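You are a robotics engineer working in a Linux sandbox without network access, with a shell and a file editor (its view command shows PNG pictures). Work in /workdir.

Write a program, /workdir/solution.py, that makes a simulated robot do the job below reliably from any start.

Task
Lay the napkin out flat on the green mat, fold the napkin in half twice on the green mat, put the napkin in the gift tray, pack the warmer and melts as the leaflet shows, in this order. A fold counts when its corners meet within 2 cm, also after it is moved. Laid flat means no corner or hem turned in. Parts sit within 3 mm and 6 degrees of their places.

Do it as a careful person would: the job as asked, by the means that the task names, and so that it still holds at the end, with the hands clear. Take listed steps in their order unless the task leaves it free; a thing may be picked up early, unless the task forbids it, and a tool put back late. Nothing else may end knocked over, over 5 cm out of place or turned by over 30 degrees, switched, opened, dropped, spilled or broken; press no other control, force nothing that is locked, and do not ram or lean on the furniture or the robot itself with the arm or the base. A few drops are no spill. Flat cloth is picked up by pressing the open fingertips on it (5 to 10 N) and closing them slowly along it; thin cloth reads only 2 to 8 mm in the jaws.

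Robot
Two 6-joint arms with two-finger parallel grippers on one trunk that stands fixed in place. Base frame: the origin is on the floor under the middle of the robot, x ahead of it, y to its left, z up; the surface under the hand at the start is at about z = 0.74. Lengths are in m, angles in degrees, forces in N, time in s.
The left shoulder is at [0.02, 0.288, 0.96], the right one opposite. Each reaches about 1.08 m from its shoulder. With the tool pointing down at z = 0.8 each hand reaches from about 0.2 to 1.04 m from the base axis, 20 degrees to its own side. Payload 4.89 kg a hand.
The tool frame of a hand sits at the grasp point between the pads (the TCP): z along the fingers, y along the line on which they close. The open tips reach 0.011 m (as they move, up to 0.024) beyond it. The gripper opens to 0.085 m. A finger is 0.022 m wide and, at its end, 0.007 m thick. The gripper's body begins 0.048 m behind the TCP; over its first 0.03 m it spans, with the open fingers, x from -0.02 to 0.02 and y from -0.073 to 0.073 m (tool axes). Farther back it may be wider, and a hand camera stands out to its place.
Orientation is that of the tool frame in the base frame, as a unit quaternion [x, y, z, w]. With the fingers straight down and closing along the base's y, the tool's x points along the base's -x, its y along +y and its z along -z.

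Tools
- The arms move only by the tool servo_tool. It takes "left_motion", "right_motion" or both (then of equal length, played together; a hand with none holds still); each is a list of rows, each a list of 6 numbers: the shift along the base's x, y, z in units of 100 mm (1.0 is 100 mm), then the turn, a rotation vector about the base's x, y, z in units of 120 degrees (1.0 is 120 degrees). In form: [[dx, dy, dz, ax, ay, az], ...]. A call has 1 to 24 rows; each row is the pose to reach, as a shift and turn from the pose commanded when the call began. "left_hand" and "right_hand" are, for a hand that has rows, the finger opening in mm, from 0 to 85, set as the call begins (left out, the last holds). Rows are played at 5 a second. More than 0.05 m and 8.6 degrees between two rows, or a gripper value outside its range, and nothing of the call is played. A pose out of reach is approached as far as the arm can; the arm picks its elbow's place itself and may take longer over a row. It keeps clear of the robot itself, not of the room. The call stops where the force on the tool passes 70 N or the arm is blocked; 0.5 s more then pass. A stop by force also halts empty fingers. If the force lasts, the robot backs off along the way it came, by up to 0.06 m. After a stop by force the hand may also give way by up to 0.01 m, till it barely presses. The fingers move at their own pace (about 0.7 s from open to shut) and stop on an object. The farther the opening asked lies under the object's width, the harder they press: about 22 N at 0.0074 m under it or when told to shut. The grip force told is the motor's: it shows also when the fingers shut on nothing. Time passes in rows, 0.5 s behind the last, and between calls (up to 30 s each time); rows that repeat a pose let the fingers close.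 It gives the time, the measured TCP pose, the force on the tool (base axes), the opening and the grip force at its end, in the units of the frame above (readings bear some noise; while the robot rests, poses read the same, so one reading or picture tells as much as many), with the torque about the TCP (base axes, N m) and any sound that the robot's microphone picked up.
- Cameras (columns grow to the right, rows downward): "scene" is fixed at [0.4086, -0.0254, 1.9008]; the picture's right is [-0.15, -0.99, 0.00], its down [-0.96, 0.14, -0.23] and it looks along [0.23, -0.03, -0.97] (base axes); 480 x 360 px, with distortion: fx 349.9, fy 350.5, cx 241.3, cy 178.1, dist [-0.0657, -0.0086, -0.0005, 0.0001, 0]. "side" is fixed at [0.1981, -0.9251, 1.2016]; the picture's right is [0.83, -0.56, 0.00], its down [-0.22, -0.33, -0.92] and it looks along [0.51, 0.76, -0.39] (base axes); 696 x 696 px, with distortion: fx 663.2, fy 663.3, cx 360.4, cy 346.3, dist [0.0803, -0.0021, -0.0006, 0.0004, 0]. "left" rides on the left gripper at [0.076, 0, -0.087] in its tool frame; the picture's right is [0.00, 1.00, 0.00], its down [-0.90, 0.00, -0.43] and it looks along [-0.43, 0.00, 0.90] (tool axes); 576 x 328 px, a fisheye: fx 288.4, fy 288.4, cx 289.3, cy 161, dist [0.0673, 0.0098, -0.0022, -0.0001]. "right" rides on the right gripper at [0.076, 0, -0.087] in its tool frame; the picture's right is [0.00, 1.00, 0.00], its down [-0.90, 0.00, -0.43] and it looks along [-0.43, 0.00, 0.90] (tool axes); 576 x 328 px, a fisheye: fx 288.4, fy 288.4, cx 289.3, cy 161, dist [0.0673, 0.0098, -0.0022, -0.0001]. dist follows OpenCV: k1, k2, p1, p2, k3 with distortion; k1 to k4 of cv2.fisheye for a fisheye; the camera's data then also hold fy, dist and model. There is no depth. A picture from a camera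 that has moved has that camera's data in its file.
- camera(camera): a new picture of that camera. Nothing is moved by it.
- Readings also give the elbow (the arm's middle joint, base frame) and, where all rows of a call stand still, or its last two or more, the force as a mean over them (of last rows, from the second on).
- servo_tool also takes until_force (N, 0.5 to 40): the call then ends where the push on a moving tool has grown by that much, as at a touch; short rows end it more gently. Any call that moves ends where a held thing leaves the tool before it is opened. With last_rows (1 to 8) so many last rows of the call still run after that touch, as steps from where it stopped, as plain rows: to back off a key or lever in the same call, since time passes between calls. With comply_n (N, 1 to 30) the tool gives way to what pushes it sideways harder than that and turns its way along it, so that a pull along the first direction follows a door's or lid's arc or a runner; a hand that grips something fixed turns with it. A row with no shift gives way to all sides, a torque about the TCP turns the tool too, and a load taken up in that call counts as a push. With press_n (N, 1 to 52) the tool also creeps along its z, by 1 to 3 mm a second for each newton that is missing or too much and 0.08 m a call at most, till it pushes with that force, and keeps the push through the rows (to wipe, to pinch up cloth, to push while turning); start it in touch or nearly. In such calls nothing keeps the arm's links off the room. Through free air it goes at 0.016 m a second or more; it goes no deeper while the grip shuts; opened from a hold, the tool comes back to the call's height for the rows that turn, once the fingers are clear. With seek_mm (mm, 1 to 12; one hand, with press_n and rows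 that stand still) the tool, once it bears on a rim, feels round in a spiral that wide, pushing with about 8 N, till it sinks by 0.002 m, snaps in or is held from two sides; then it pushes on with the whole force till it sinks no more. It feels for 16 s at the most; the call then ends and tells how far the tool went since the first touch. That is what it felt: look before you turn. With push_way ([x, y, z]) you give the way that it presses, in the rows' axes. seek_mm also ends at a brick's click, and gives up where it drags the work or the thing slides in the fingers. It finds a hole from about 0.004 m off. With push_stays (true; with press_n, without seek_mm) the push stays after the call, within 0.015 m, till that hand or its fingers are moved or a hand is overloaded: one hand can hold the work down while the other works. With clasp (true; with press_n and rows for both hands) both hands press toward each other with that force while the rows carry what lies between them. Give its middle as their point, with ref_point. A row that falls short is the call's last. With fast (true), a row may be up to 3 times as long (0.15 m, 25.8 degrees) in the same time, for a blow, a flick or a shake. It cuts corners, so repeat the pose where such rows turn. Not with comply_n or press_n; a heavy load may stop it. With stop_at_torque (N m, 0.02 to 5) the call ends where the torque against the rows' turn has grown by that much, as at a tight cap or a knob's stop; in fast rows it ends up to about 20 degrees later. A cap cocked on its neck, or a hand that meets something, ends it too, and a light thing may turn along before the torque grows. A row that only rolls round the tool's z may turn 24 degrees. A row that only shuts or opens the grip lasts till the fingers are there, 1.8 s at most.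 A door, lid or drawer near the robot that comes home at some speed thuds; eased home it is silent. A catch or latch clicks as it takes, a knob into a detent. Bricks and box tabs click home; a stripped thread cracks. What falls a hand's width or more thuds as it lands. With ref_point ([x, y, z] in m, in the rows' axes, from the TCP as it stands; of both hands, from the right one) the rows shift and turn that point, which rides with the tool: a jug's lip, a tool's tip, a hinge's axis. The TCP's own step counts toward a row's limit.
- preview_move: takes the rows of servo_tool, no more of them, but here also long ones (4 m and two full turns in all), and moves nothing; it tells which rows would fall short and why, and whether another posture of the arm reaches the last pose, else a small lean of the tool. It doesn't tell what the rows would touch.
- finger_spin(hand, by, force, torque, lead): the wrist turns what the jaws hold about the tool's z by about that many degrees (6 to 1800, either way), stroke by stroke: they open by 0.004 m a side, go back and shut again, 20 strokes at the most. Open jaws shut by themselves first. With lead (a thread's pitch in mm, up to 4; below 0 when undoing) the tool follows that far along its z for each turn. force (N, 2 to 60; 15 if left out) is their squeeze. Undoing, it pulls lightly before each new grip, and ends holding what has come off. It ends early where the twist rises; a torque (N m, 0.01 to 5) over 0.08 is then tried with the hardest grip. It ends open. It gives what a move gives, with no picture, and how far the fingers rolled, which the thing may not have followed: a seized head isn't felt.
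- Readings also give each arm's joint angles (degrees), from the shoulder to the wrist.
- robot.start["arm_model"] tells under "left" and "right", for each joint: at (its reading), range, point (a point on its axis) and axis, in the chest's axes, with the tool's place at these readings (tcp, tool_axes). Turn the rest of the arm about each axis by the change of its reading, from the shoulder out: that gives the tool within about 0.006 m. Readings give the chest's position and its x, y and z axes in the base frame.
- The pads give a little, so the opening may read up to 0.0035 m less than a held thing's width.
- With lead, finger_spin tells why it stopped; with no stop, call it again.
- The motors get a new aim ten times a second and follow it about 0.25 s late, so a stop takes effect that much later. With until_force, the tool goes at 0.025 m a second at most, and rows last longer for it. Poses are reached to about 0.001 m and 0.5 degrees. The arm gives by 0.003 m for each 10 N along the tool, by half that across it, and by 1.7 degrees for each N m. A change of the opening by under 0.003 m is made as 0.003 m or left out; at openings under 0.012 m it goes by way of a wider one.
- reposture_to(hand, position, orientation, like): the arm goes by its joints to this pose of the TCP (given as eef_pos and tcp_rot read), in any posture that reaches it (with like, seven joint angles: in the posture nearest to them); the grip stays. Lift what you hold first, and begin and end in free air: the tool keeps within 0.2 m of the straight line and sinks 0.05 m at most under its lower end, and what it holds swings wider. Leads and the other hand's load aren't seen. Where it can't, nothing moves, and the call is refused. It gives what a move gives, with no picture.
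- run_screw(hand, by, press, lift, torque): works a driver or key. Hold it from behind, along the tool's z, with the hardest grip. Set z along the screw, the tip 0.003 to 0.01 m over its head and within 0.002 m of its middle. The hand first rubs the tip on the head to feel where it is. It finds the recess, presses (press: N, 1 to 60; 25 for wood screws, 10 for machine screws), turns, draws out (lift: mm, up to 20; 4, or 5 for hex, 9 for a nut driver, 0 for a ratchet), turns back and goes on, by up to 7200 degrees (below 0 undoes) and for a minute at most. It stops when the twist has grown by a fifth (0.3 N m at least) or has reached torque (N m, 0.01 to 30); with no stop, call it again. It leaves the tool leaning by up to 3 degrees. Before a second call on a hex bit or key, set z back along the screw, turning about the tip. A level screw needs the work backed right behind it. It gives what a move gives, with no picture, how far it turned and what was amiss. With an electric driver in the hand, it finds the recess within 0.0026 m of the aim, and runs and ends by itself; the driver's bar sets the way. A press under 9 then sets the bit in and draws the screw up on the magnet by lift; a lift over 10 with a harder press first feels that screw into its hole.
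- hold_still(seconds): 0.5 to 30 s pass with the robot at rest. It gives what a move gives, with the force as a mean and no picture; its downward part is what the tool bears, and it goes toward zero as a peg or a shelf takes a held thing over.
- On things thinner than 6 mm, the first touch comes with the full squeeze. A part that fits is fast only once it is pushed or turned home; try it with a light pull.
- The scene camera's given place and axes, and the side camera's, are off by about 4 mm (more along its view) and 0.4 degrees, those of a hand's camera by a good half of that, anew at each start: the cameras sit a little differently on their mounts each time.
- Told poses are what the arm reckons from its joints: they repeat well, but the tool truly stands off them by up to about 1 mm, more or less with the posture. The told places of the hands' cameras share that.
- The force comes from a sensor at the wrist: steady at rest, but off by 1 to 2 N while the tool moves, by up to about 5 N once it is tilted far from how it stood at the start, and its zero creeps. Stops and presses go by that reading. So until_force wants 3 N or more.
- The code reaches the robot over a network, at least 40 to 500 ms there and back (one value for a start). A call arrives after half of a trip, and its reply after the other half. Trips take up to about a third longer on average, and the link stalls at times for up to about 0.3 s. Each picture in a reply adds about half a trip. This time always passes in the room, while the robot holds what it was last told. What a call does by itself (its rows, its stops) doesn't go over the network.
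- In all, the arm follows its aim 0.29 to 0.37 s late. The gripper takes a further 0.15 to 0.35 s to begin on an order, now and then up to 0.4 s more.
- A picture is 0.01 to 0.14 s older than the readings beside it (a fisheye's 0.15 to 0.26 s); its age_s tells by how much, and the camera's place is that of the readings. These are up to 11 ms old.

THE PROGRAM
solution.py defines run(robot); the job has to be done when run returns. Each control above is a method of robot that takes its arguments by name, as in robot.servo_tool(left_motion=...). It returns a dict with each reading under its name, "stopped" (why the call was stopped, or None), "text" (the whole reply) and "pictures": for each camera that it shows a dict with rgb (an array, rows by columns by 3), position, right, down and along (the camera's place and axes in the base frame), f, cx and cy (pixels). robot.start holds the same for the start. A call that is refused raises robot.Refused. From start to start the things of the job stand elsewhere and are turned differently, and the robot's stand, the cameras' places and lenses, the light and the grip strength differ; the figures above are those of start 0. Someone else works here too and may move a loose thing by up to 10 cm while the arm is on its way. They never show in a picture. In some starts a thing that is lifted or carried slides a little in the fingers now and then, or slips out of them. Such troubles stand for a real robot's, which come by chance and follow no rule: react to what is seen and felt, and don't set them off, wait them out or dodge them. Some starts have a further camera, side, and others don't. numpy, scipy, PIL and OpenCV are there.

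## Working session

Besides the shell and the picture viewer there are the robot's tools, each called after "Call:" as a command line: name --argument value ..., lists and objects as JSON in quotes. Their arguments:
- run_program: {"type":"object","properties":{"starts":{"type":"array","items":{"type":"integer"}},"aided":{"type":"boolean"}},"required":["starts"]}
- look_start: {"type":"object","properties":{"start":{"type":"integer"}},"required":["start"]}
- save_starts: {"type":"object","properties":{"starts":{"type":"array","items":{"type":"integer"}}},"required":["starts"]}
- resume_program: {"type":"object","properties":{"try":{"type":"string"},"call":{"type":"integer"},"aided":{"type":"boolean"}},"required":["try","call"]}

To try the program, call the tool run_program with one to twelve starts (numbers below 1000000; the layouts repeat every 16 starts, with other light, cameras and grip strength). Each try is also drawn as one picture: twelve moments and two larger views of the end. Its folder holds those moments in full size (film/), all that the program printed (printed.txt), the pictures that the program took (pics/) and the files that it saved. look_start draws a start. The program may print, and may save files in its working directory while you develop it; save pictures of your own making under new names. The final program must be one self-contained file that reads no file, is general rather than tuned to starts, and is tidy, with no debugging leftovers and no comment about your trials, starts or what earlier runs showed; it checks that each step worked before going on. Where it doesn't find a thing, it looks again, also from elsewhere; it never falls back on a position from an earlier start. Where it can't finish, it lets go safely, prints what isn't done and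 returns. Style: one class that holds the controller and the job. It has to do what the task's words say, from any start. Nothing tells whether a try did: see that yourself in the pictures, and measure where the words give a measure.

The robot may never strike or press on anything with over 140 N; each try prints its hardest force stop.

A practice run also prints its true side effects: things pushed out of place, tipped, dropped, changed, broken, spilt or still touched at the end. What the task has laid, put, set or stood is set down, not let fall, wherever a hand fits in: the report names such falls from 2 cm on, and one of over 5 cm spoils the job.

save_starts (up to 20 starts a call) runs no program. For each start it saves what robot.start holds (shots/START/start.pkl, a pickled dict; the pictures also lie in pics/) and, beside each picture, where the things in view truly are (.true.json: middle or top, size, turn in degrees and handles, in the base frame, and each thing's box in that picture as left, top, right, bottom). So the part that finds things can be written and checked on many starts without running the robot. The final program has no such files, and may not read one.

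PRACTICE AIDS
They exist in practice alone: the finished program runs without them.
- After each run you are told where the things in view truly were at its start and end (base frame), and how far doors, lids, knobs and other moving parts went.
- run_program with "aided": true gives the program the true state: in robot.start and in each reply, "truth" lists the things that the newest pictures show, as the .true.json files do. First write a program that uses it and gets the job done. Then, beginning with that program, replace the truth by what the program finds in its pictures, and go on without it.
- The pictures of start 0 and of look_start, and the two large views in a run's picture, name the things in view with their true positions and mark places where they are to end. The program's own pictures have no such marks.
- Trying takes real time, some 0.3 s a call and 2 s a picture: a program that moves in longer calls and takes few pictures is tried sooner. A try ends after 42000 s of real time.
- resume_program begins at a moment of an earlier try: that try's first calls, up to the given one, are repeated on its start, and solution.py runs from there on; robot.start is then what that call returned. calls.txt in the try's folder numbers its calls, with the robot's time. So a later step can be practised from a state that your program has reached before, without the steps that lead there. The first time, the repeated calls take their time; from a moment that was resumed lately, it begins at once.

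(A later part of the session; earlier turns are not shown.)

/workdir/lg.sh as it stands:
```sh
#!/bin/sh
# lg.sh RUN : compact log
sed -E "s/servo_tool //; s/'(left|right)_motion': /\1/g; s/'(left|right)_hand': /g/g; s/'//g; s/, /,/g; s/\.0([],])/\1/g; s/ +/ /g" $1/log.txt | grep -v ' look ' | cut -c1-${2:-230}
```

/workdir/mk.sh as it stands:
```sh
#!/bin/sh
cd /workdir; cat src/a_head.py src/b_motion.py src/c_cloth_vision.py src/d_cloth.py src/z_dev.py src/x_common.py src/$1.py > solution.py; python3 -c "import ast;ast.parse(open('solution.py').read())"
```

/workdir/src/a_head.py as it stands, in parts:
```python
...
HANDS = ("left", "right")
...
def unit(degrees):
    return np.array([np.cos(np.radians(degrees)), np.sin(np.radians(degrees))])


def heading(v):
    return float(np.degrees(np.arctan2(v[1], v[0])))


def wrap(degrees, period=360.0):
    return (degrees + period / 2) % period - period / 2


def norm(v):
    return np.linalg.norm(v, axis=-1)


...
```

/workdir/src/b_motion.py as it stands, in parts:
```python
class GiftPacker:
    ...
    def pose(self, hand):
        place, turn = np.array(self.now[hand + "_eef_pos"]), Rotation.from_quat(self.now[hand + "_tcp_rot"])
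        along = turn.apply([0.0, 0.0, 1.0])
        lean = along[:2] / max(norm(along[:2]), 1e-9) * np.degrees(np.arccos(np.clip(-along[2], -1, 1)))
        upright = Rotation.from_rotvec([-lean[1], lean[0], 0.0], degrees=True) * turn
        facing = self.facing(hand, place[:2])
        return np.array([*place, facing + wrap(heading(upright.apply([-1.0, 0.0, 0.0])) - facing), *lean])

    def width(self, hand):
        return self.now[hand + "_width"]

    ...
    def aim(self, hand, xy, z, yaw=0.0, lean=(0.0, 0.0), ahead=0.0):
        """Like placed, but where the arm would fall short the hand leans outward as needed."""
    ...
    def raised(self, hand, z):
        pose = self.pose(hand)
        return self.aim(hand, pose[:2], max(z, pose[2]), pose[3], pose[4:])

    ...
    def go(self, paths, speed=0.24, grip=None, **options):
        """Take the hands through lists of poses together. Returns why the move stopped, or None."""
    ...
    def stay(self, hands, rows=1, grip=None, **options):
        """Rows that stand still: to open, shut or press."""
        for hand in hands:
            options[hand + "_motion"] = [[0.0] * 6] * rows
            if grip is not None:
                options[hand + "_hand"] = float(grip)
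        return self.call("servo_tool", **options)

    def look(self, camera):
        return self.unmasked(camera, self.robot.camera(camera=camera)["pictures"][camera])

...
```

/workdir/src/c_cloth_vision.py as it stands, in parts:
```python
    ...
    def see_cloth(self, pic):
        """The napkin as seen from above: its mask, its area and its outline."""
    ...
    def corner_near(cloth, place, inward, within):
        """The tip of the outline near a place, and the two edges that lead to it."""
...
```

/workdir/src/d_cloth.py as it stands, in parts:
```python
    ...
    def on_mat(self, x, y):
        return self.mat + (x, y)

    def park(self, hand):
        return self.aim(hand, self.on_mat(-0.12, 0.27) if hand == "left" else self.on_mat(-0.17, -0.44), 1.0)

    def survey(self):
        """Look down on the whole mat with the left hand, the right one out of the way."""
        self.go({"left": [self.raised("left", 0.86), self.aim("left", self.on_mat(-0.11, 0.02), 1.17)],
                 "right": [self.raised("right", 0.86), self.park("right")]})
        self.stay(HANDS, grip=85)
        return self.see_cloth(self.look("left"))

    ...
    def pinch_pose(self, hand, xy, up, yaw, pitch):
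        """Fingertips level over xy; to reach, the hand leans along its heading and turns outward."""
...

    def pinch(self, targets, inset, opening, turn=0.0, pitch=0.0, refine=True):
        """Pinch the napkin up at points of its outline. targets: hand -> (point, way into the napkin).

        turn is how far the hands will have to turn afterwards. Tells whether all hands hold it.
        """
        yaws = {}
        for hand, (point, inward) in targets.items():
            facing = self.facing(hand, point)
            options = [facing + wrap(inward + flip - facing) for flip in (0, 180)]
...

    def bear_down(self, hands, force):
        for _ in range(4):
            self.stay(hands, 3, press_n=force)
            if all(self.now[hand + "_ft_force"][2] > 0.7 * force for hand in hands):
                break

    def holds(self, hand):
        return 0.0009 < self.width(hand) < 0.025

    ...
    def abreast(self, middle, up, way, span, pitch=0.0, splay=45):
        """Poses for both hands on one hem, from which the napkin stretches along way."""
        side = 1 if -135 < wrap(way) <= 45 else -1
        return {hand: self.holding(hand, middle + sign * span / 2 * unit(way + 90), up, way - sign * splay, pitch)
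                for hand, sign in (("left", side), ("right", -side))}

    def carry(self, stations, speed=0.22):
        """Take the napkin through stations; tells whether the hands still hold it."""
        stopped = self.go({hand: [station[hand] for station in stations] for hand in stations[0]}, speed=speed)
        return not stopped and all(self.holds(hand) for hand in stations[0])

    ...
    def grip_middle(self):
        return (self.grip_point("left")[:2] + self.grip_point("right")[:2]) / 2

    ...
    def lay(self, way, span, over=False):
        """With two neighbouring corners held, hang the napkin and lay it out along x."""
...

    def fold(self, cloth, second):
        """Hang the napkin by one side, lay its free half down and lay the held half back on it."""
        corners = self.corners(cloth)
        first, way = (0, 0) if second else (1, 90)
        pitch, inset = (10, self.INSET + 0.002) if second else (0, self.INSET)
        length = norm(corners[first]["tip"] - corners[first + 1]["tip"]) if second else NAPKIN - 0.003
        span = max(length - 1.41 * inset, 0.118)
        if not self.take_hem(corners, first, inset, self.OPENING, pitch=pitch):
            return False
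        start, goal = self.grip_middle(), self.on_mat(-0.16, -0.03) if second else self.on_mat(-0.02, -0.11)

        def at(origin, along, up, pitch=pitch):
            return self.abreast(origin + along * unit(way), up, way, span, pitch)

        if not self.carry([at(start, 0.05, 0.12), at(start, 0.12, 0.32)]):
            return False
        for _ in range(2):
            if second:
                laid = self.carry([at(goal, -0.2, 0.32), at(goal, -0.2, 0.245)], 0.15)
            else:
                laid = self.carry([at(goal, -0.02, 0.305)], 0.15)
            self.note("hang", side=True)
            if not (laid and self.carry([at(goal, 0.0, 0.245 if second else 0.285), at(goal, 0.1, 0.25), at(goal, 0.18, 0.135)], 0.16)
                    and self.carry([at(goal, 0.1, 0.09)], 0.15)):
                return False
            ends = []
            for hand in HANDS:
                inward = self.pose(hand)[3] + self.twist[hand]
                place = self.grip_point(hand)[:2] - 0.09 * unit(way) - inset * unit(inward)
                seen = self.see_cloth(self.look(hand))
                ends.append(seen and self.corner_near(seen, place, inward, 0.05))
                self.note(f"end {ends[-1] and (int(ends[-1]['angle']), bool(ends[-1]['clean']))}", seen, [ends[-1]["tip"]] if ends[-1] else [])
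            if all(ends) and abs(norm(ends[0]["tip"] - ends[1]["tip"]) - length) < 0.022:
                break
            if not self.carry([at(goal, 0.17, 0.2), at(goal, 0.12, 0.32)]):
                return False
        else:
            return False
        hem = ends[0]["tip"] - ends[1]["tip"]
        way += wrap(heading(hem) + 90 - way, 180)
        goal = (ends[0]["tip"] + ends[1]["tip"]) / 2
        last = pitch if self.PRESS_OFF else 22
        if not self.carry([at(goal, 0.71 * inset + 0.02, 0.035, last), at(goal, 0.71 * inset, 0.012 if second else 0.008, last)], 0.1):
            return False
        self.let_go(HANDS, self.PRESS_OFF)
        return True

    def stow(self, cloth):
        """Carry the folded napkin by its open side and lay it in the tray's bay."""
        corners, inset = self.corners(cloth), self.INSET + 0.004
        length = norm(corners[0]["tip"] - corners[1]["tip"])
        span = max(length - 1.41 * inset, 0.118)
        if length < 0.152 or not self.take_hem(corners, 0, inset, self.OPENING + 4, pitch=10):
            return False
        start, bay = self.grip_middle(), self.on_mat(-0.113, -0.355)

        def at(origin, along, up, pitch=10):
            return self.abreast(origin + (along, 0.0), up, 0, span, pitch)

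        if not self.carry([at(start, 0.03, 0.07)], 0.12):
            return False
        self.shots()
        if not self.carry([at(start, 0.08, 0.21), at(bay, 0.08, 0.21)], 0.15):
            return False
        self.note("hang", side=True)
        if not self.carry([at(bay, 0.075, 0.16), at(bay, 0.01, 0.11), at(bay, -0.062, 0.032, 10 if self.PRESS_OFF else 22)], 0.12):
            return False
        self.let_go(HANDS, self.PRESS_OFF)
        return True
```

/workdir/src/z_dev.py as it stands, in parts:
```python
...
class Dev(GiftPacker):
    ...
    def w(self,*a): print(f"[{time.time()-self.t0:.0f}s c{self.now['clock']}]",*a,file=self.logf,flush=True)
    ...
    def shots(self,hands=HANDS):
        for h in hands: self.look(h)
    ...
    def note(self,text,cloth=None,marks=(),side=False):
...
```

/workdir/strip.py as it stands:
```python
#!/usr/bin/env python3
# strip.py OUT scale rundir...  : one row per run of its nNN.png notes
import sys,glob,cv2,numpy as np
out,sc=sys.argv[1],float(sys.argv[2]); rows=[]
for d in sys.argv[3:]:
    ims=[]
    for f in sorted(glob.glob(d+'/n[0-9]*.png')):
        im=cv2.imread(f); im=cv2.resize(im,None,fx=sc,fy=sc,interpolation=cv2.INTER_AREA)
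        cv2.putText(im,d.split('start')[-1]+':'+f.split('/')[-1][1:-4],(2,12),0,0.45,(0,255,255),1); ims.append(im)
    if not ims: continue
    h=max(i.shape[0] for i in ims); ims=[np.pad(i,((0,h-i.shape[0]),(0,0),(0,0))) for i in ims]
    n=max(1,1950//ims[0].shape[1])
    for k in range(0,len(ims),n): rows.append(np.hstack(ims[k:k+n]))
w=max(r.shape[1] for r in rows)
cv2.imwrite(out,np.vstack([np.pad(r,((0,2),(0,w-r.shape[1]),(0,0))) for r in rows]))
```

View /workdir/v/s.png

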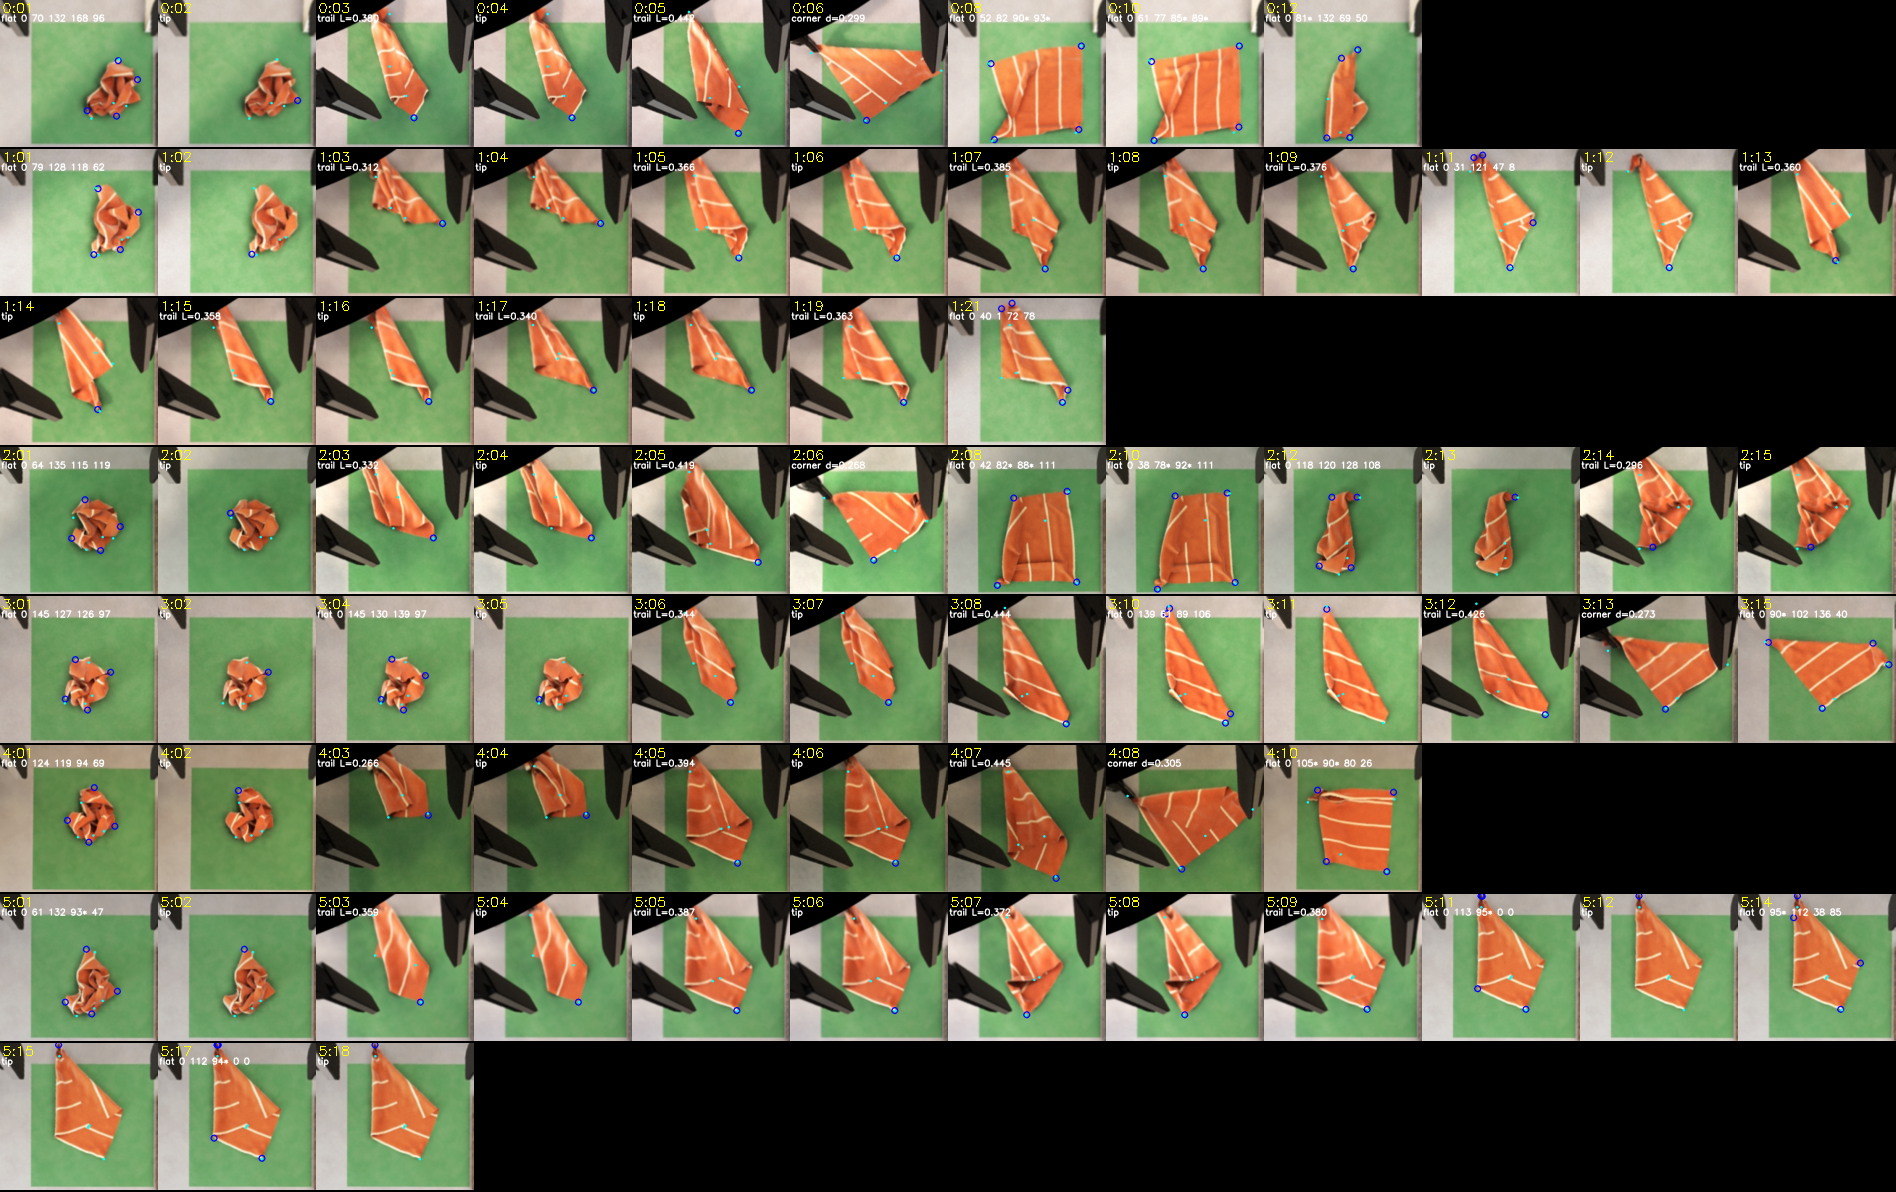

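```bash
cd /workdir; python3 strip.py v/s.png 0.42 runs/008_start6 runs/008_start7 runs/008_start8 runs/008_start12 runs/008_start13 runs/008_start14; ./lg.sh runs/008_start5 200 | sed -n 18,62p
```

```text
[192s c38.9] {left15} |l [0.8577,0.2565,0.8663][-47,-0,-0] F[0.3,-0.1,-0.3] w0.0029 g25.4
[248s c42.6] {left15} |l [0.6746,0.1858,1.2098][-0,0,-0] F[0.2,0.3,-0.2] w0.0029 g26.3
[294s c45.7] {left12} |l [0.4464,0.1462,0.9729][0,0,-0] F[0.2,0.2,0.3] w0.0029 g26.0
[354s c49.8] {left17} |l [1.021,0.3663,0.777][0,14,-1] F[-1.1,-0.2,0.6] w0.0029 g25.9
[383s c52.1] {right8,g85.0} |r [0.606,0.1263,1.0196][30,-0,-0] F[0.4,-0.4,-0.4] w0.0851 g0.1
[387s c52.1] N3 trail L=0.359 area 0.0402 TRUE open 0.36 top 0.78 [[42,-24,4],[-90,-44,1],[76,122,1],[220,130,1]]
[400s c53.6] {left1,g36.0} |l [1.021,0.3664,0.7771][-0,14,-1] F[-0.8,0,0.5] w0.0355 g0.1
[412s c56.1] {right8,left8} |l [1.0207,0.3667,0.8802][-0,16,-1] F[-1.1,0.2,-0.1] w0.0355 g0.1 |r [0.6259,-0.1946,1.0001][0,0,0] F[0.2,0.6,-0.1] w0.0851 g0.0
[412s c56.1] N4 tip area 0.0402 TRUE open 0.36 top 0.78 [[42,-24,4],[-90,-44,1],[76,122,1],[220,130,1]]
[418s c58.6] {left8,g40.0} |l [0.7292,0.2149,0.8381][24,0,-0] F[0.7,0.2,0.7] w0.0397 g0.0
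[424s c60.2] {left4} |l [0.7303,0.2139,0.7678][24,0,-0] F[0.4,-0.1,0.9] w0.0397 g0.1
[432s c61.5] {press_n: 6,left3} |l [0.7304,0.2139,0.7638][24,0,-0] F[-0.8,0.5,4.4] w0.04 g0.6
[489s c67.2] {press_n: 6,left1,g0.0} |l [0.7317,0.2136,0.7654][24,0,-0] F[0.3,0.7,6] w0.0024 g3.5
[522s c70.3] {left12} |l [0.6745,0.1862,1.2095][-0,-0,0] F[0.3,0.3,-0.2] w0.0019 g2.8
[551s c73.4] {left12} |l [0.4457,0.146,0.9729][0,-0,0] F[0.5,0.6,0.5] w0.0019 g2.3
[595s c77.5] {left17} |l [1.0205,0.3662,0.7769][-0,14,-1] F[-1.1,-0.4,0.7] w0.0024 g3.2
[619s c79.8] {right8,g85.0} |r [0.6056,0.1264,1.0199][30,-0,-0] F[0.6,0,-0.2] w0.0851 g0.1
[622s c79.8] N5 trail L=0.387 area 0.0572 TRUE open 0.49 top 0.767 [[-4,17,1],[209,103,5],[-15,44,3],[-122,-46,3]]
[637s c81.5] {left1,g36.0} |l [1.0206,0.3665,0.7771][-0,14,-1] F[-1.2,-0.1,0.1] w0.0365 g0.1
[646s c83.8] {right8,left8} |l [1.021,0.3661,0.8807][-0,16,-1] F[-1.2,0.1,-0.1] w0.0365 g0.0 |r [0.6264,-0.194,1.0001][0,0,-0] F[0.3,0.6,-0.1] w0.0851 g0.0
[646s c83.8] N6 tip area 0.0572 TRUE open 0.49 top 0.767 [[-4,17,1],[209,103,5],[-15,44,3],[-122,-46,3]]
[653s c86.3] {left9,g40.0} |l [0.6994,0.2122,0.8375][21,0,0] F[0.2,0.1,0.3] w0.0403 g0.1
[661s c87.9] {left4} |l [0.6985,0.2092,0.7682][21,-0,0] F[0.2,0.3,0.5] w0.0403 g0.1
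[670s c89.2] {press_n: 6,left3} |l [0.6989,0.2094,0.7636][21,-0,-0] F[-0.3,-0.1,4.3] w0.0403 g0.6
[695s c91.7] {press_n: 6,left1,g0.0} |l [0.6992,0.2092,0.7655][21,-0,-0] F[1.3,1.1,6.5] w0.0019 g25.4
[730s c94.8] {left12} |l [0.6755,0.1864,1.2096][0,-0,0] F[0,0,-0.3] w0.0019 g25.8
[763s c97.9] {left12} |l [0.4456,0.1457,0.973][-0,0,0] F[0.2,-0.1,0.7] w0.0019 g25.9
[813s c102] {left17} |l [1.0204,0.3669,0.7776][0,14,-1] F[-1.3,0.1,0.7] w0.0019 g25.5
[840s c104.3] {right8,g85.0} |r [0.6057,0.1261,1.0198][30,-0,-0] F[0.4,-0.4,-0.3] w0.0851 g0.0
[844s c104.3] N7 trail L=0.372 area 0.0464 TRUE open 0.39 top 0.784 [[-10,23,8],[-137,54,1],[-1,5,5],[213,121,30]]
[857s c105.8] {left1,g36.0} |l [1.0203,0.3666,0.7779][-0,14,-1] F[-0.7,-0.1,0.6] w0.036 g0.1
[866s c108.1] {right8,left8} |l [1.0207,0.3663,0.88][-0,16,-1] F[-1.1,0.2,-0.2] w0.036 g0.1 |r [0.6263,-0.1938,1.0007][0,0,0] F[0.2,0.3,-0.2] w0.0851 g0.1
[866s c108.1] N8 tip area 0.0464 TRUE open 0.39 top 0.784 [[-10,23,8],[-137,54,1],[-1,5,5],[213,121,30]]
[872s c110.6] {left9,g40.0} |l [0.6858,0.2924,0.838][-7,0,0] F[0.4,0.4,0.7] w0.04 g0.0
[879s c112.3] {left4} |l [0.6852,0.2965,0.768][-7,-0,0] F[-0.2,0,0.6] w0.04 g0.1
[889s c113.6] {press_n: 6,left3} |l [0.6855,0.2962,0.7637][-7,0,0] F[-0.9,0.6,5.3] w0.04 g0.4
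[924s c116.7] {press_n: 6,left1,g0.0} |l [0.6856,0.2958,0.7654][-7,-0,-0] F[0.8,-0.5,5] w0.0019 g25.5
[960s c119.8] {left12} |l [0.6756,0.1858,1.2098][0,-0,0] F[-0.3,0.2,-0.2] w0.0019 g26.3
[989s c122.9] {left12} |l [0.4458,0.1462,0.9736][-0,0,-0] F[0.1,0.3,0.5] w0.0019 g26.0
[1036s c127] {left17} |l [1.0205,0.3668,0.7774][0,14,-0] F[-1.4,0,0.4] w0.0019 g26.3
[1064s c129.4] {right8,g85.0} |r [0.6055,0.1261,1.0191][30,0,0] F[0.1,-0.2,0] w0.0851 g0.1
[1068s c129.4] N9 trail L=0.380 area 0.0591 TRUE open 0.5 top 0.767 [[2,12,6],[207,125,17],[-5,18,1],[-119,-39,3]]
[1084s c131.2] {left1,g36.0} |l [1.0204,0.3665,0.7774][0,14,-1] F[-0.8,-0.3,-0.2] w0.036 g0.0
[1099s c133.5] {right8,left8} |l [1.0205,0.366,0.88][0,16,-1] F[-0.9,-0.4,-0.5] w0.036 g0.0 |r [0.6268,-0.1941,1.0005][0,-0,-0] F[0.1,0.9,0.1] w0.0851 g0.2
[1099s c133.5] N10 abandon TRUE open 0.5 top 0.767 [[2,12,6],[207,125,17],[-5,18,1],[-119,-39,3]]
```

View /workdir/v/s.png

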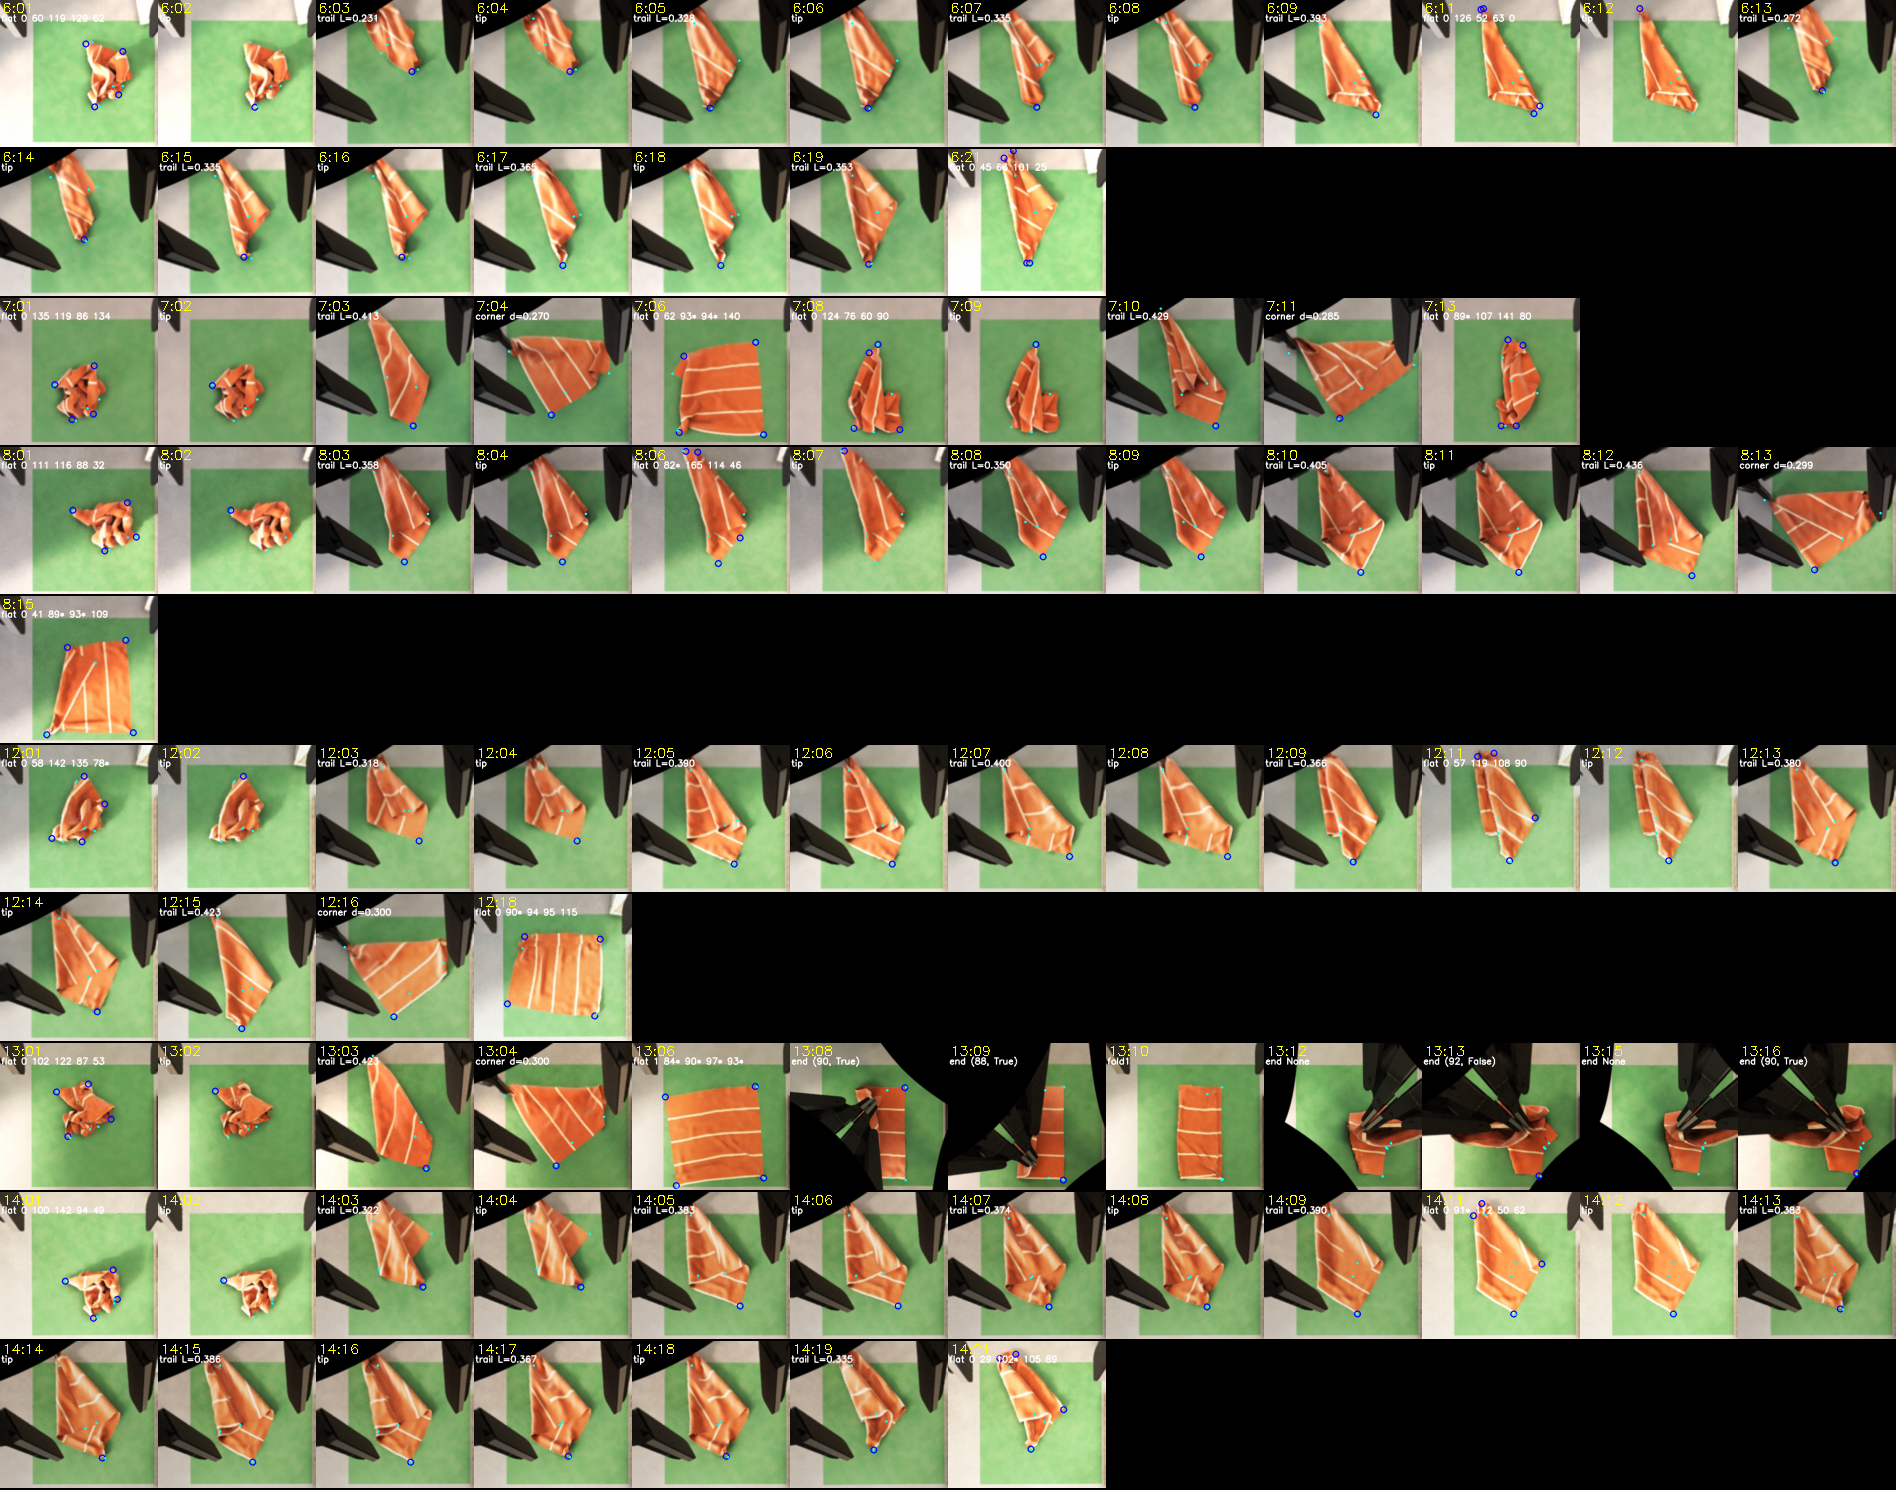

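```bash
cd /workdir; for i in 0 7; do echo == $i; ./lg.sh runs/008_start$i 230 | awk '/N[0-9]+ flat 0 .*\*.*\*/{f=1} f{print; n++} n>9{exit}'; done; echo; ./lg.sh runs/008_start7 230 | awk '/N11 corner/{f=1} f{print; n++} n>8{exit}';  ./lg.sh runs/008_start3 230 | awk '/N8 trail/{f=1} f{print; n++} n>6{exit}'; ./lg.sh runs/008_start3 230 | awk '/N13 corner/{f=1} f{print; n++} n>6{exit}'
```

```text
== 0
[1293s c140.6] N8 flat 0 52 82 90* 93* area 0.0883 TRUE open 0.8 top 0.766 [[-206,174,15],[-178,-125,1],[133,-143,1],[69,185,1]]
[1305s c145.7] {left20,g38,right20,g38.0} |l [0.7531,0.2488,0.838][-124,-0,0] F[0,0.2,0.2] w0.0376 g0.1 |r [0.8083,-0.0377,0.8379][146,-0,0] F[0.6,-0.4,0.6] w0.0381 g0.0
[1315s c147.8] {left4,right4} |l [0.7496,0.2544,0.7684][-124,0,0] F[0,-0.1,0.4] w0.0376 g0.1 |r [0.8133,-0.0347,0.7679][146,0,-0] F[0,-0.2,0.1] w0.0381 g0.1
[1323s c149.2] {press_n: 6,left3,right3} |l [0.7497,0.2544,0.7644][-124,0,0] F[-1,0.6,7.2] w0.0381 g0.6 |r [0.8133,-0.0347,0.764][146,0,0] F[-0.6,-0.5,5.8] w0.0385 g0.2
[1377s c155.1] {press_n: 6,left1,g0,right1,g0.0} |l [0.7497,0.2542,0.7658][-124,0,-0] F[0.1,-1.8,6.2] w0.0009 g0.5 |r [0.8144,-0.0336,0.7656][146,0,0] F[-0.4,1.4,6.9] w0.0024 g5.5
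[1377s c155.1] N9 abandon TRUE open 0.8 top 0.766 [[-206,174,15],[-178,-125,1],[133,-143,1],[69,185,1]]
[1396s c157.1] {left1,g36.0} |l [0.7494,0.2542,0.7661][-124,0,0] F[-0.3,-0.3,0.2] w0.0363 g0.0
[1437s c161.9] {left20} |l [0.5779,0.3624,0.9974][0,0,-0] F[0.5,-0.2,-0.1] w0.0363 g0.0
[1450s c163.9] {right1,g36.0} |r [0.8147,-0.0338,0.7659][146,0,0] F[0.2,0,0.2] w0.0363 g0.0
[1464s c169.4] {right23} |r [0.527,-0.3489,0.996][-0,-0,0] F[0.6,0.1,0] w0.0363 g0.1
== 7
[1014s c107.8] N6 flat 0 62 93* 94* 140 area 0.0910 TRUE open 0.79 top 0.775 [[-191,-137,6],[139,-109,1],[26,187,1],[-177,169,1]]
[1022s c111.1] {left10,g32,right10,g32.0} |l [0.8194,0.0509,0.8381][-40,-0,-0] F[-0.5,0.3,0.1] w0.0323 g0.0 |r [0.5191,0.0257,0.8376][50,-0,0] F[0,-0.5,0.4] w0.0323 g0.1
[1031s c113.2] {left4,right4} |l [0.8205,0.0542,0.7674][-40,-0,-0] F[-0.4,-0.5,0.2] w0.0323 g0.1 |r [0.5232,0.0279,0.7684][50,-0,-0] F[-0.6,0.4,0.9] w0.0323 g0.0
[1041s c114.6] {press_n: 6,left3,right3} |l [0.8205,0.0541,0.7649][-40,-0,-0] F[-2,0.4,7.6] w0.0323 g0.5 |r [0.5231,0.0278,0.7647][50,-0,-0] F[-0.4,-1,5.5] w0.0323 g0.5
[1064s c117] {press_n: 6,left1,g0,right1,g0.0} |l [0.82,0.0537,0.7657][-40,0,-0] F[-4.2,-0.1,7.6] w0.0019 g24.4 |r [0.5237,0.0283,0.7654][50,0,-0] F[1.5,0,5.9] w0.0019 g25.0
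[1103s c120.5] {left14,right14} |l [0.6658,0.3169,1.0893][45,-0,-0] F[-0.3,-0.2,-0.7] w0.0008 g25.0 |r [0.665,0.0186,1.0898][135,-0,-0] F[-0.5,-0.4,-0.7] w0.0019 g25.1
[1103s c120.5] N7 abandon TRUE open 0.79 top 0.775 [[-191,-137,6],[139,-109,1],[26,187,1],[-177,169,1]]
[1117s c122.2] {left1,g36.0} |l [0.6665,0.317,1.0895][45,-0,-0] F[-0.4,0.1,-1] w0.0369 g0.1
[1140s c124.3] {left7} |l [0.576,0.4178,0.9999][-0,-0,0] F[-0.5,-0.2,0.6] w0.0369 g0.0
[1175s c127.9] {right14} |r [0.7962,0.1677,0.7799][135,6,5] F[-0.7,0.3,0.3] w0.0019 g24.4

[1683s c181.1] N11 corner d=0.285 area 0.0645 TRUE open 0.6 top 0.778 [[99,242,18],[-136,66,6],[58,-204,4],[-27,-17,2]]
[1711s c183.5] {right7,g32.0} |r [0.5848,0.2072,0.839][-9,0,-0] F[0.1,-0.7,0.3] w0.0315 g0.0
[1738s c185.3] {right4} |r [0.5847,0.2111,0.7672][-9,-0,0] F[0,-0.5,0.5] w0.0315 g0.1
[1756s c186.7] {press_n: 6,right3} |r [0.5851,0.2113,0.7647][-9,0,0] F[-0.9,-1.3,7.9] w0.0319 g1.1
[1775s c188.1] {press_n: 6,right1,g0.0} |r [0.5856,0.2114,0.7655][-9,0,0] F[0.3,0,5.3] w0.0011 g24.9
[1813s c191.1] {left11,right11} |l [0.666,0.3002,1.0934][135,0,0] F[-0.6,-0.1,-0.4] w0.0019 g24.8 |r [0.6649,0.0345,1.0904][45,0,-0] F[-0.2,-0.1,-0.3] w0.0008 g25.3
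[1813s c191.1] N12 abandon TRUE open 0.6 top 0.778 [[99,242,18],[-136,66,6],[58,-204,4],[-27,-17,2]]
[1832s c192.7] {right1,g36.0} |r [0.6648,0.0347,1.0904][45,0,-0] F[-0.2,-0.5,-0.5] w0.0361 g0.0
[1861s c195.4] {right9} |r [0.5259,-0.292,0.9993][-0,-0,0] F[0,0.6,0.3] w0.0361 g0.0
[866s c109.2] N8 trail L=0.444 area 0.0459 TRUE open 0.4 top 0.777 [[-162,-93,3],[-61,67,7],[254,128,26],[-54,49,0]]
[901s c112.8] {right13,g38.0} |r [0.5762,0.0284,0.8374][119,-0,-0] F[0.4,-0.5,0.2] w0.038 g0.1
[920s c114.6] {right4} |r [0.5752,0.0279,0.7682][119,0,1] F[0.1,-0.9,0.4] w0.038 g0.2
[934s c116] {press_n: 6,right3} |r [0.5755,0.028,0.7641][119,-0,0] F[-0.7,-1.1,5.4] w0.038 g0.5
[964s c118.6] {press_n: 6,right1,g0.0} |r [0.5757,0.0278,0.7654][119,-0,0] F[-1.2,-1.5,6.7] w0.0 g28.0
[964s c118.6] N9 abandon TRUE open 0.4 top 0.777 [[-162,-93,3],[-61,67,7],[254,128,26],[-54,49,0]]
[981s c120.2] {left1,g36.0} |l [0.8782,0.2122,0.7778][-160,-0,0] F[-0.9,-0.3,0.2] w0.0365 g0.0
[1616s c193.8] N13 corner d=0.273 area 0.0529 TRUE open 0.48 top 0.778 [[51,-196,1],[-69,-16,2],[101,232,23],[-105,25,1]]
[1641s c196.3] {right7,g32.0} |r [0.5616,0.115,0.838][-9,-0,-0] F[0,-0.3,-0.1] w0.0319 g0.0
[1662s c198.1] {right4} |r [0.5632,0.1174,0.7685][-9,0,0] F[0,-0.6,0.1] w0.0319 g0.1
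[1675s c199.5] {press_n: 6,right3} |r [0.5637,0.1175,0.7642][-9,0,0] F[-1.2,-1.6,6.5] w0.0325 g0.6
[1694s c201.3] {press_n: 6,right1,g0.0} |r [0.5645,0.1178,0.7651][-9,1,0] F[0.6,-0.7,5.6] w0.0009 g35.0
[1694s c201.3] N14 abandon TRUE open 0.48 top 0.778 [[51,-196,1],[-69,-16,2],[101,232,23],[-105,25,1]]
[1711s c202.9] {left1,g36.0} |l [0.7579,0.2836,0.7749][-80,-0,-0] F[-0.6,0.9,0] w0.0365 g0.1
```

```bash
cd /workdir
cp -r src old/src_008
grep -h "TEXT" runs/008_start*/log.txt | sed -E 's/^\[[^]]*\] *//' | sed -E 's/[0-9.]+/N/g' | sort | uniq -c | sort -rn | head -8
python3 - <<'E'
import re
s=open('/workdir/src/d_cloth.py').read()
a=s.index("    def pinch(self, targets"); b=s.index("    def bear_down")
s=s[:a]+'''    def hover(self, spots, opening, turn=0.0, pitch=0.0):
        """Open the jaws over spots of the napkin. spots: hand -> (xy, way in which the cloth will leave).

        turn is how far the hands will have to turn afterwards.
        """
        poses = {}
        for hand, (xy, inward) in spots.items():
            facing = self.facing(hand, xy)
            options = [facing + wrap(inward + flip - facing) for flip in (0, 180)]
            yaw = min(options, key=lambda yaw: max(abs(yaw - facing), abs(yaw + turn - facing), 160))
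            poses[hand] = [self.raised(hand, 0.85), self.pinch_pose(hand, xy, 0.075, yaw, pitch)]
        self.go(poses, grip=dict.fromkeys(spots, opening))

    def nip(self, spots, pitch=0.0):
        """From hovering, press the open fingertips on the spots and shut them. Tells whether all hold cloth."""
        yaws = {hand: self.pose(hand)[3] + wrap(inward - self.pose(hand)[3], 180) for hand, (_, inward) in spots.items()}
        self.go({hand: self.pinch_pose(hand, xy, 0.005, yaws[hand], pitch) for hand, (xy, _) in spots.items()}, speed=0.15)
        self.bear_down(spots, 6)
        self.stay(spots, grip=0, press_n=6)
        for hand, (_, inward) in spots.items():
            self.twist[hand] = inward - self.pose(hand)[3]
        return all(self.holds(hand) for hand in spots)

    def pinch(self, targets, inset, opening, turn=0.0, pitch=0.0, refine=True):
        """Pinch the napkin up at points of its outline. targets: hand -> (point, way into the napkin)."""
        spots = {hand: (point + inset * unit(inward), inward) for hand, (point, inward) in targets.items()}
        self.hover(spots, opening, turn, pitch)
        for hand, (point, inward) in targets.items():
            cloth = self.see_cloth(self.look(hand))
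            if cloth is None or norm(cloth["outline"] - point).min(initial=1.0) > 0.02:
                return False
            corner = self.corner_near(cloth, point, inward, 0.025) if refine else None
            if corner:
                spots[hand] = (corner["tip"] + inset * unit(inward), inward)
        return self.nip(spots, pitch)

'''+s[b:]
s=s.replace("return 0.0009 < self.width(hand) < 0.025","return 0.0003 < self.width(hand) < 0.025")
a=s.index("    def fold(self, cloth, second)"); b=s.index("    def stow(")
s=s[:a]+'''    def fold(self, cloth, second):
        """Pinch both ends of the middle line, let the halves hang together and draw them down on the mat."""
        corners = self.corners(cloth)
        way, pitch, goal = (0, 8, self.on_mat(0.02, -0.03)) if second else (-90, 0, self.on_mat(-0.02, -0.095))
        hems = {"left": (3, 0), "right": (1, 2)} if second else {"left": (2, 3), "right": (0, 1)}
        ends = {hand: np.mean([corners[k]["tip"] for k in hem], 0) for hand, hem in hems.items()}

        def spots():
            line = heading(ends["right"] - ends["left"])
            return {hand: (ends[hand] + 0.022 * unit(inward), inward) for hand, inward in zip(HANDS, (line, line + 180))}

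        self.hover(spots(), self.OPENING + 6 * second, pitch=pitch)
        for hand, hem in hems.items():
            seen = self.see_cloth(self.look(hand))
            near = [seen and self.corner_near(seen, corners[k]["tip"], corners[k]["inward"], 0.025) for k in hem]
            if not all(near):
                return False
            self.w("mid", hand, ends[hand], np.mean([corner["tip"] for corner in near], 0), np.mean([corner["apex"] for corner in near], 0))
            ends[hand] = np.mean([corner["apex"] for corner in near], 0)
        if not self.nip(spots(), pitch):
            return False
        start, span = self.grip_middle(), self.span()

        def at(origin, along, up):
            return self.abreast(origin + along * unit(way), up, way, span, pitch, splay=90)

        if not self.carry([at(start, 0.0, 0.06), at(start, 0.0, 0.185), at(goal, -0.23, 0.185)], 0.16):
            return False
        self.note("hang", side=True)
        if not self.carry([at(goal, -0.22, 0.16), at(goal, -0.14, 0.135), at(goal, -0.09, 0.1), at(goal, 0.0, 0.014 + 0.004 * second)], 0.14):
            return False
        self.note("down", side=True)
        self.stay(HANDS, grip=24)
        self.note("open", side=True)
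        self.carry([at(goal, 0.025, 0.022 + 0.004 * second), at(goal, 0.03, 0.09)], 0.12)
        self.twist = {}
        return True

'''+s[b:]
open('/workdir/src/d_cloth.py','w').write(s)
E
cat > src/run3.py <<'E'

def run(robot):
    c=Dev(robot)
    c.mat=np.array([0.798,0.148]); c.PRESS_OFF=False
    cloth=c.survey(); c.note('flat',cloth)
    for step in (0,1,2):
        ok=c.fold(cloth,step==1) if step<2 else c.stow(cloth)
        if not ok:
            c.note('FAILED',side=True); c.shots(); return
        if step<2:
            cloth=c.survey(); c.note(f'fold{step+1}',cloth)
    c.go({h:c.raised(h,0.88) for h in HANDS})
    c.go({'left':c.park('left'),'right':c.aim('right',c.on_mat(-0.14,-0.355),0.98)},grip={'right':85}); c.look('right'); c.note('end')
E
./mk.sh run3; cat t1.py | head -30; cat fake.py | head -70
```

```text
      3 TEXT stopped in row N (left hand): the held thing left the tool; the commanded pose is now the measured one
import os,sys; sys.path.insert(0,'/workdir'); os.makedirs('/tmp/t',exist_ok=True); os.chdir('/tmp/t')
import numpy as np,cv2,solution as S,fake,geo,json
from scipy.spatial.transform import Rotation as R
rect=lambda x0,x1,y0,y1:[(x0,y1),(x0,y0),(x1,y0),(x1,y1)]
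for i in (5,12):
    M=np.array(geo.truth(i)['green mat_top']['top'][:2]); st={}
    r=fake.Fake(i,lambda s,cam: fake.render(s,cam,st['poly'](c) if callable(st['poly']) else st['poly'],M))
    c=S.Dev(r); c.mat=M
    st['poly']=rect(-.19,.143,-.146,.186)
    cloth=c.spread(); print('spread',cloth is not None)
    for first in range(4):
        print(first,c.take_hem(c.corners(cloth),first,.025,38,90*(first%2)),[np.round(c.pose(h),2).tolist() for h in S.HANDS],c.lay(180*(first in (1,2)),.29),[np.round(c.pose(h),2).tolist() for h in S.HANDS]); c.survey()
    st['poly']=lambda c: rect(-.19,.143,-.146,.186) if not c.twist else rect(-.19,.143,-.09,.07)
    print('fold',c.fold(cloth,False),c.now['clock'])
    st['poly']=lambda c: rect(-.19,.143,-.09,.075) if not c.twist else rect(-.155,.0,-.112,.053)
    cloth=c.survey(); print('fold2',c.fold(cloth,True),c.now['clock'])
    st['poly']=rect(-.155,.01,-.112,.053)
    cloth=c.survey(); print('stow',c.stow(cloth),c.now['clock'])
    def poly(c):
        if c.now['clock']-t0<45: return [(-.17,-.08),(-.05,-.12),(.23,.12),(-.12,.04)]
        return [(-.17,.07),(.1,-.14),(.11,.24)]
    st['poly']=poly; t0=c.now['clock']
    cloth=c.survey(); print('open',c.open_up(cloth),c.now['clock']-t0); c.abandon()
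for f in ['006_start1/pics/077_left','007_start1/pics/098_left','005_start1/pics/087_left','005_start1/pics/067_left']:
    c.mat=np.array([.798,.148]); p=fake.load('/workdir/runs/'+f); p['free']=np.full((328,576),255,np.uint8); cl=c.see_cloth(p)
    print(f,c.is_flat(cl),cl['area'],[(np.round((k['tip']-c.mat)*1000).tolist(),int(k['angle']),round(float(S.norm(k['tip']-k['apex'])),4)) for k in c.corners(cl)])
"""Kinematic stand-in for the robot, to catch plain errors before a slow run."""
import numpy as np,geo,copy
from scipy.spatial.transform import Rotation as R
class Fake:
    class Refused(Exception): pass
    def __init__(s,i,pics):
        s.start=geo.start(i); s.start['truth']=list(geo.truth(i).values()); s.n={k:copy.deepcopy(v) for k,v in s.start.items() if k!='pictures'}; s.n['text']='clock'; s.n['stopped']=None; s.pics=pics
    def servo_tool(s,**a):
        n=s.n=copy.deepcopy(s.n)
        for h in ('left','right'):
            if h+'_motion' in a:
                m=np.array(a[h+'_motion']); assert len(m)<=24
                d=np.diff(np.vstack([np.zeros(6),m]),axis=0); r=R.from_rotvec(np.vstack([np.zeros(6),m])[:,3:]*120,degrees=True)
                assert np.linalg.norm(d[:,:3],axis=1).max()<=0.5+1e-6,d; assert np.degrees((r[1:]*r[:-1].inv()).magnitude()).max()<=8.6
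                n[h+'_eef_pos']=list(np.array(n[h+'_eef_pos'])+m[-1,:3]/10); n[h+'_tcp_rot']=list((r[-1]*R.from_quat(n[h+'_tcp_rot'])).as_quat())
                if h+'_hand' in a: n[h+'_width']=max(a[h+'_hand']/1000,0.002)
                n[h+'_ft_force']=[0,0,a.get('press_n',0)]
        n['clock']=round(n['clock']+0.2*len(m)+0.7,1); return n
    def camera(s,camera): return dict(s.n,pictures={camera:s.pics(s,camera)})
def render(s,cam,poly,M):
    import cv2
    if cam not in ('left','right'): return s.start['pictures'][cam]
    p=dict(s.start['pictures'][cam]); r=R.from_quat(s.n[cam+'_tcp_rot'])
    p['position']=np.array(s.n[cam+'_eef_pos'])+r.apply([0.076,0,-0.087]); p['right']=r.apply([0,1,0]); p['down']=r.apply([-0.903,0,-0.43]); p['along']=r.apply([-0.43,0,0.903])
    v,u=np.mgrid[:328,:576]; a,b=(u-p['cx'])/p['f'],(v-p['cy'])/p['f']; rd=np.hypot(a,b)+1e-9; t=rd.copy()
    for _ in range(5): t=rd/np.polyval([*p['dist'][::-1],1],t*t)
    d=(np.sin(t)*a/rd)[...,None]*p['right']+(np.sin(t)*b/rd)[...,None]*p['down']+np.cos(t)[...,None]*p['along']
    P=p['position'][:2]+d[...,:2]*((0.742-p['position'][2])/np.minimum(d[...,2],-1e-3))[...,None]-M
    im=np.full((328,576,3),170,np.uint8); im[np.abs(P).max(-1)<0.22]=(110,165,100)
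    poly=np.array(poly); E=np.roll(poly,-1,0)-poly
    ins=np.min([(P-q)@np.array([-e[1],e[0]]) for q,e in zip(poly,E)],0)>0
    im[ins]=(225,120,60); p['rgb']=im; return p
def load(f):
    import json,cv2
    p=json.load(open(f+'.json')); p={k:(np.array(v) if isinstance(v,list) else v) for k,v in p.items()}; p['rgb']=cv2.imread(f+'.png')[...,::-1].copy(); return p
```

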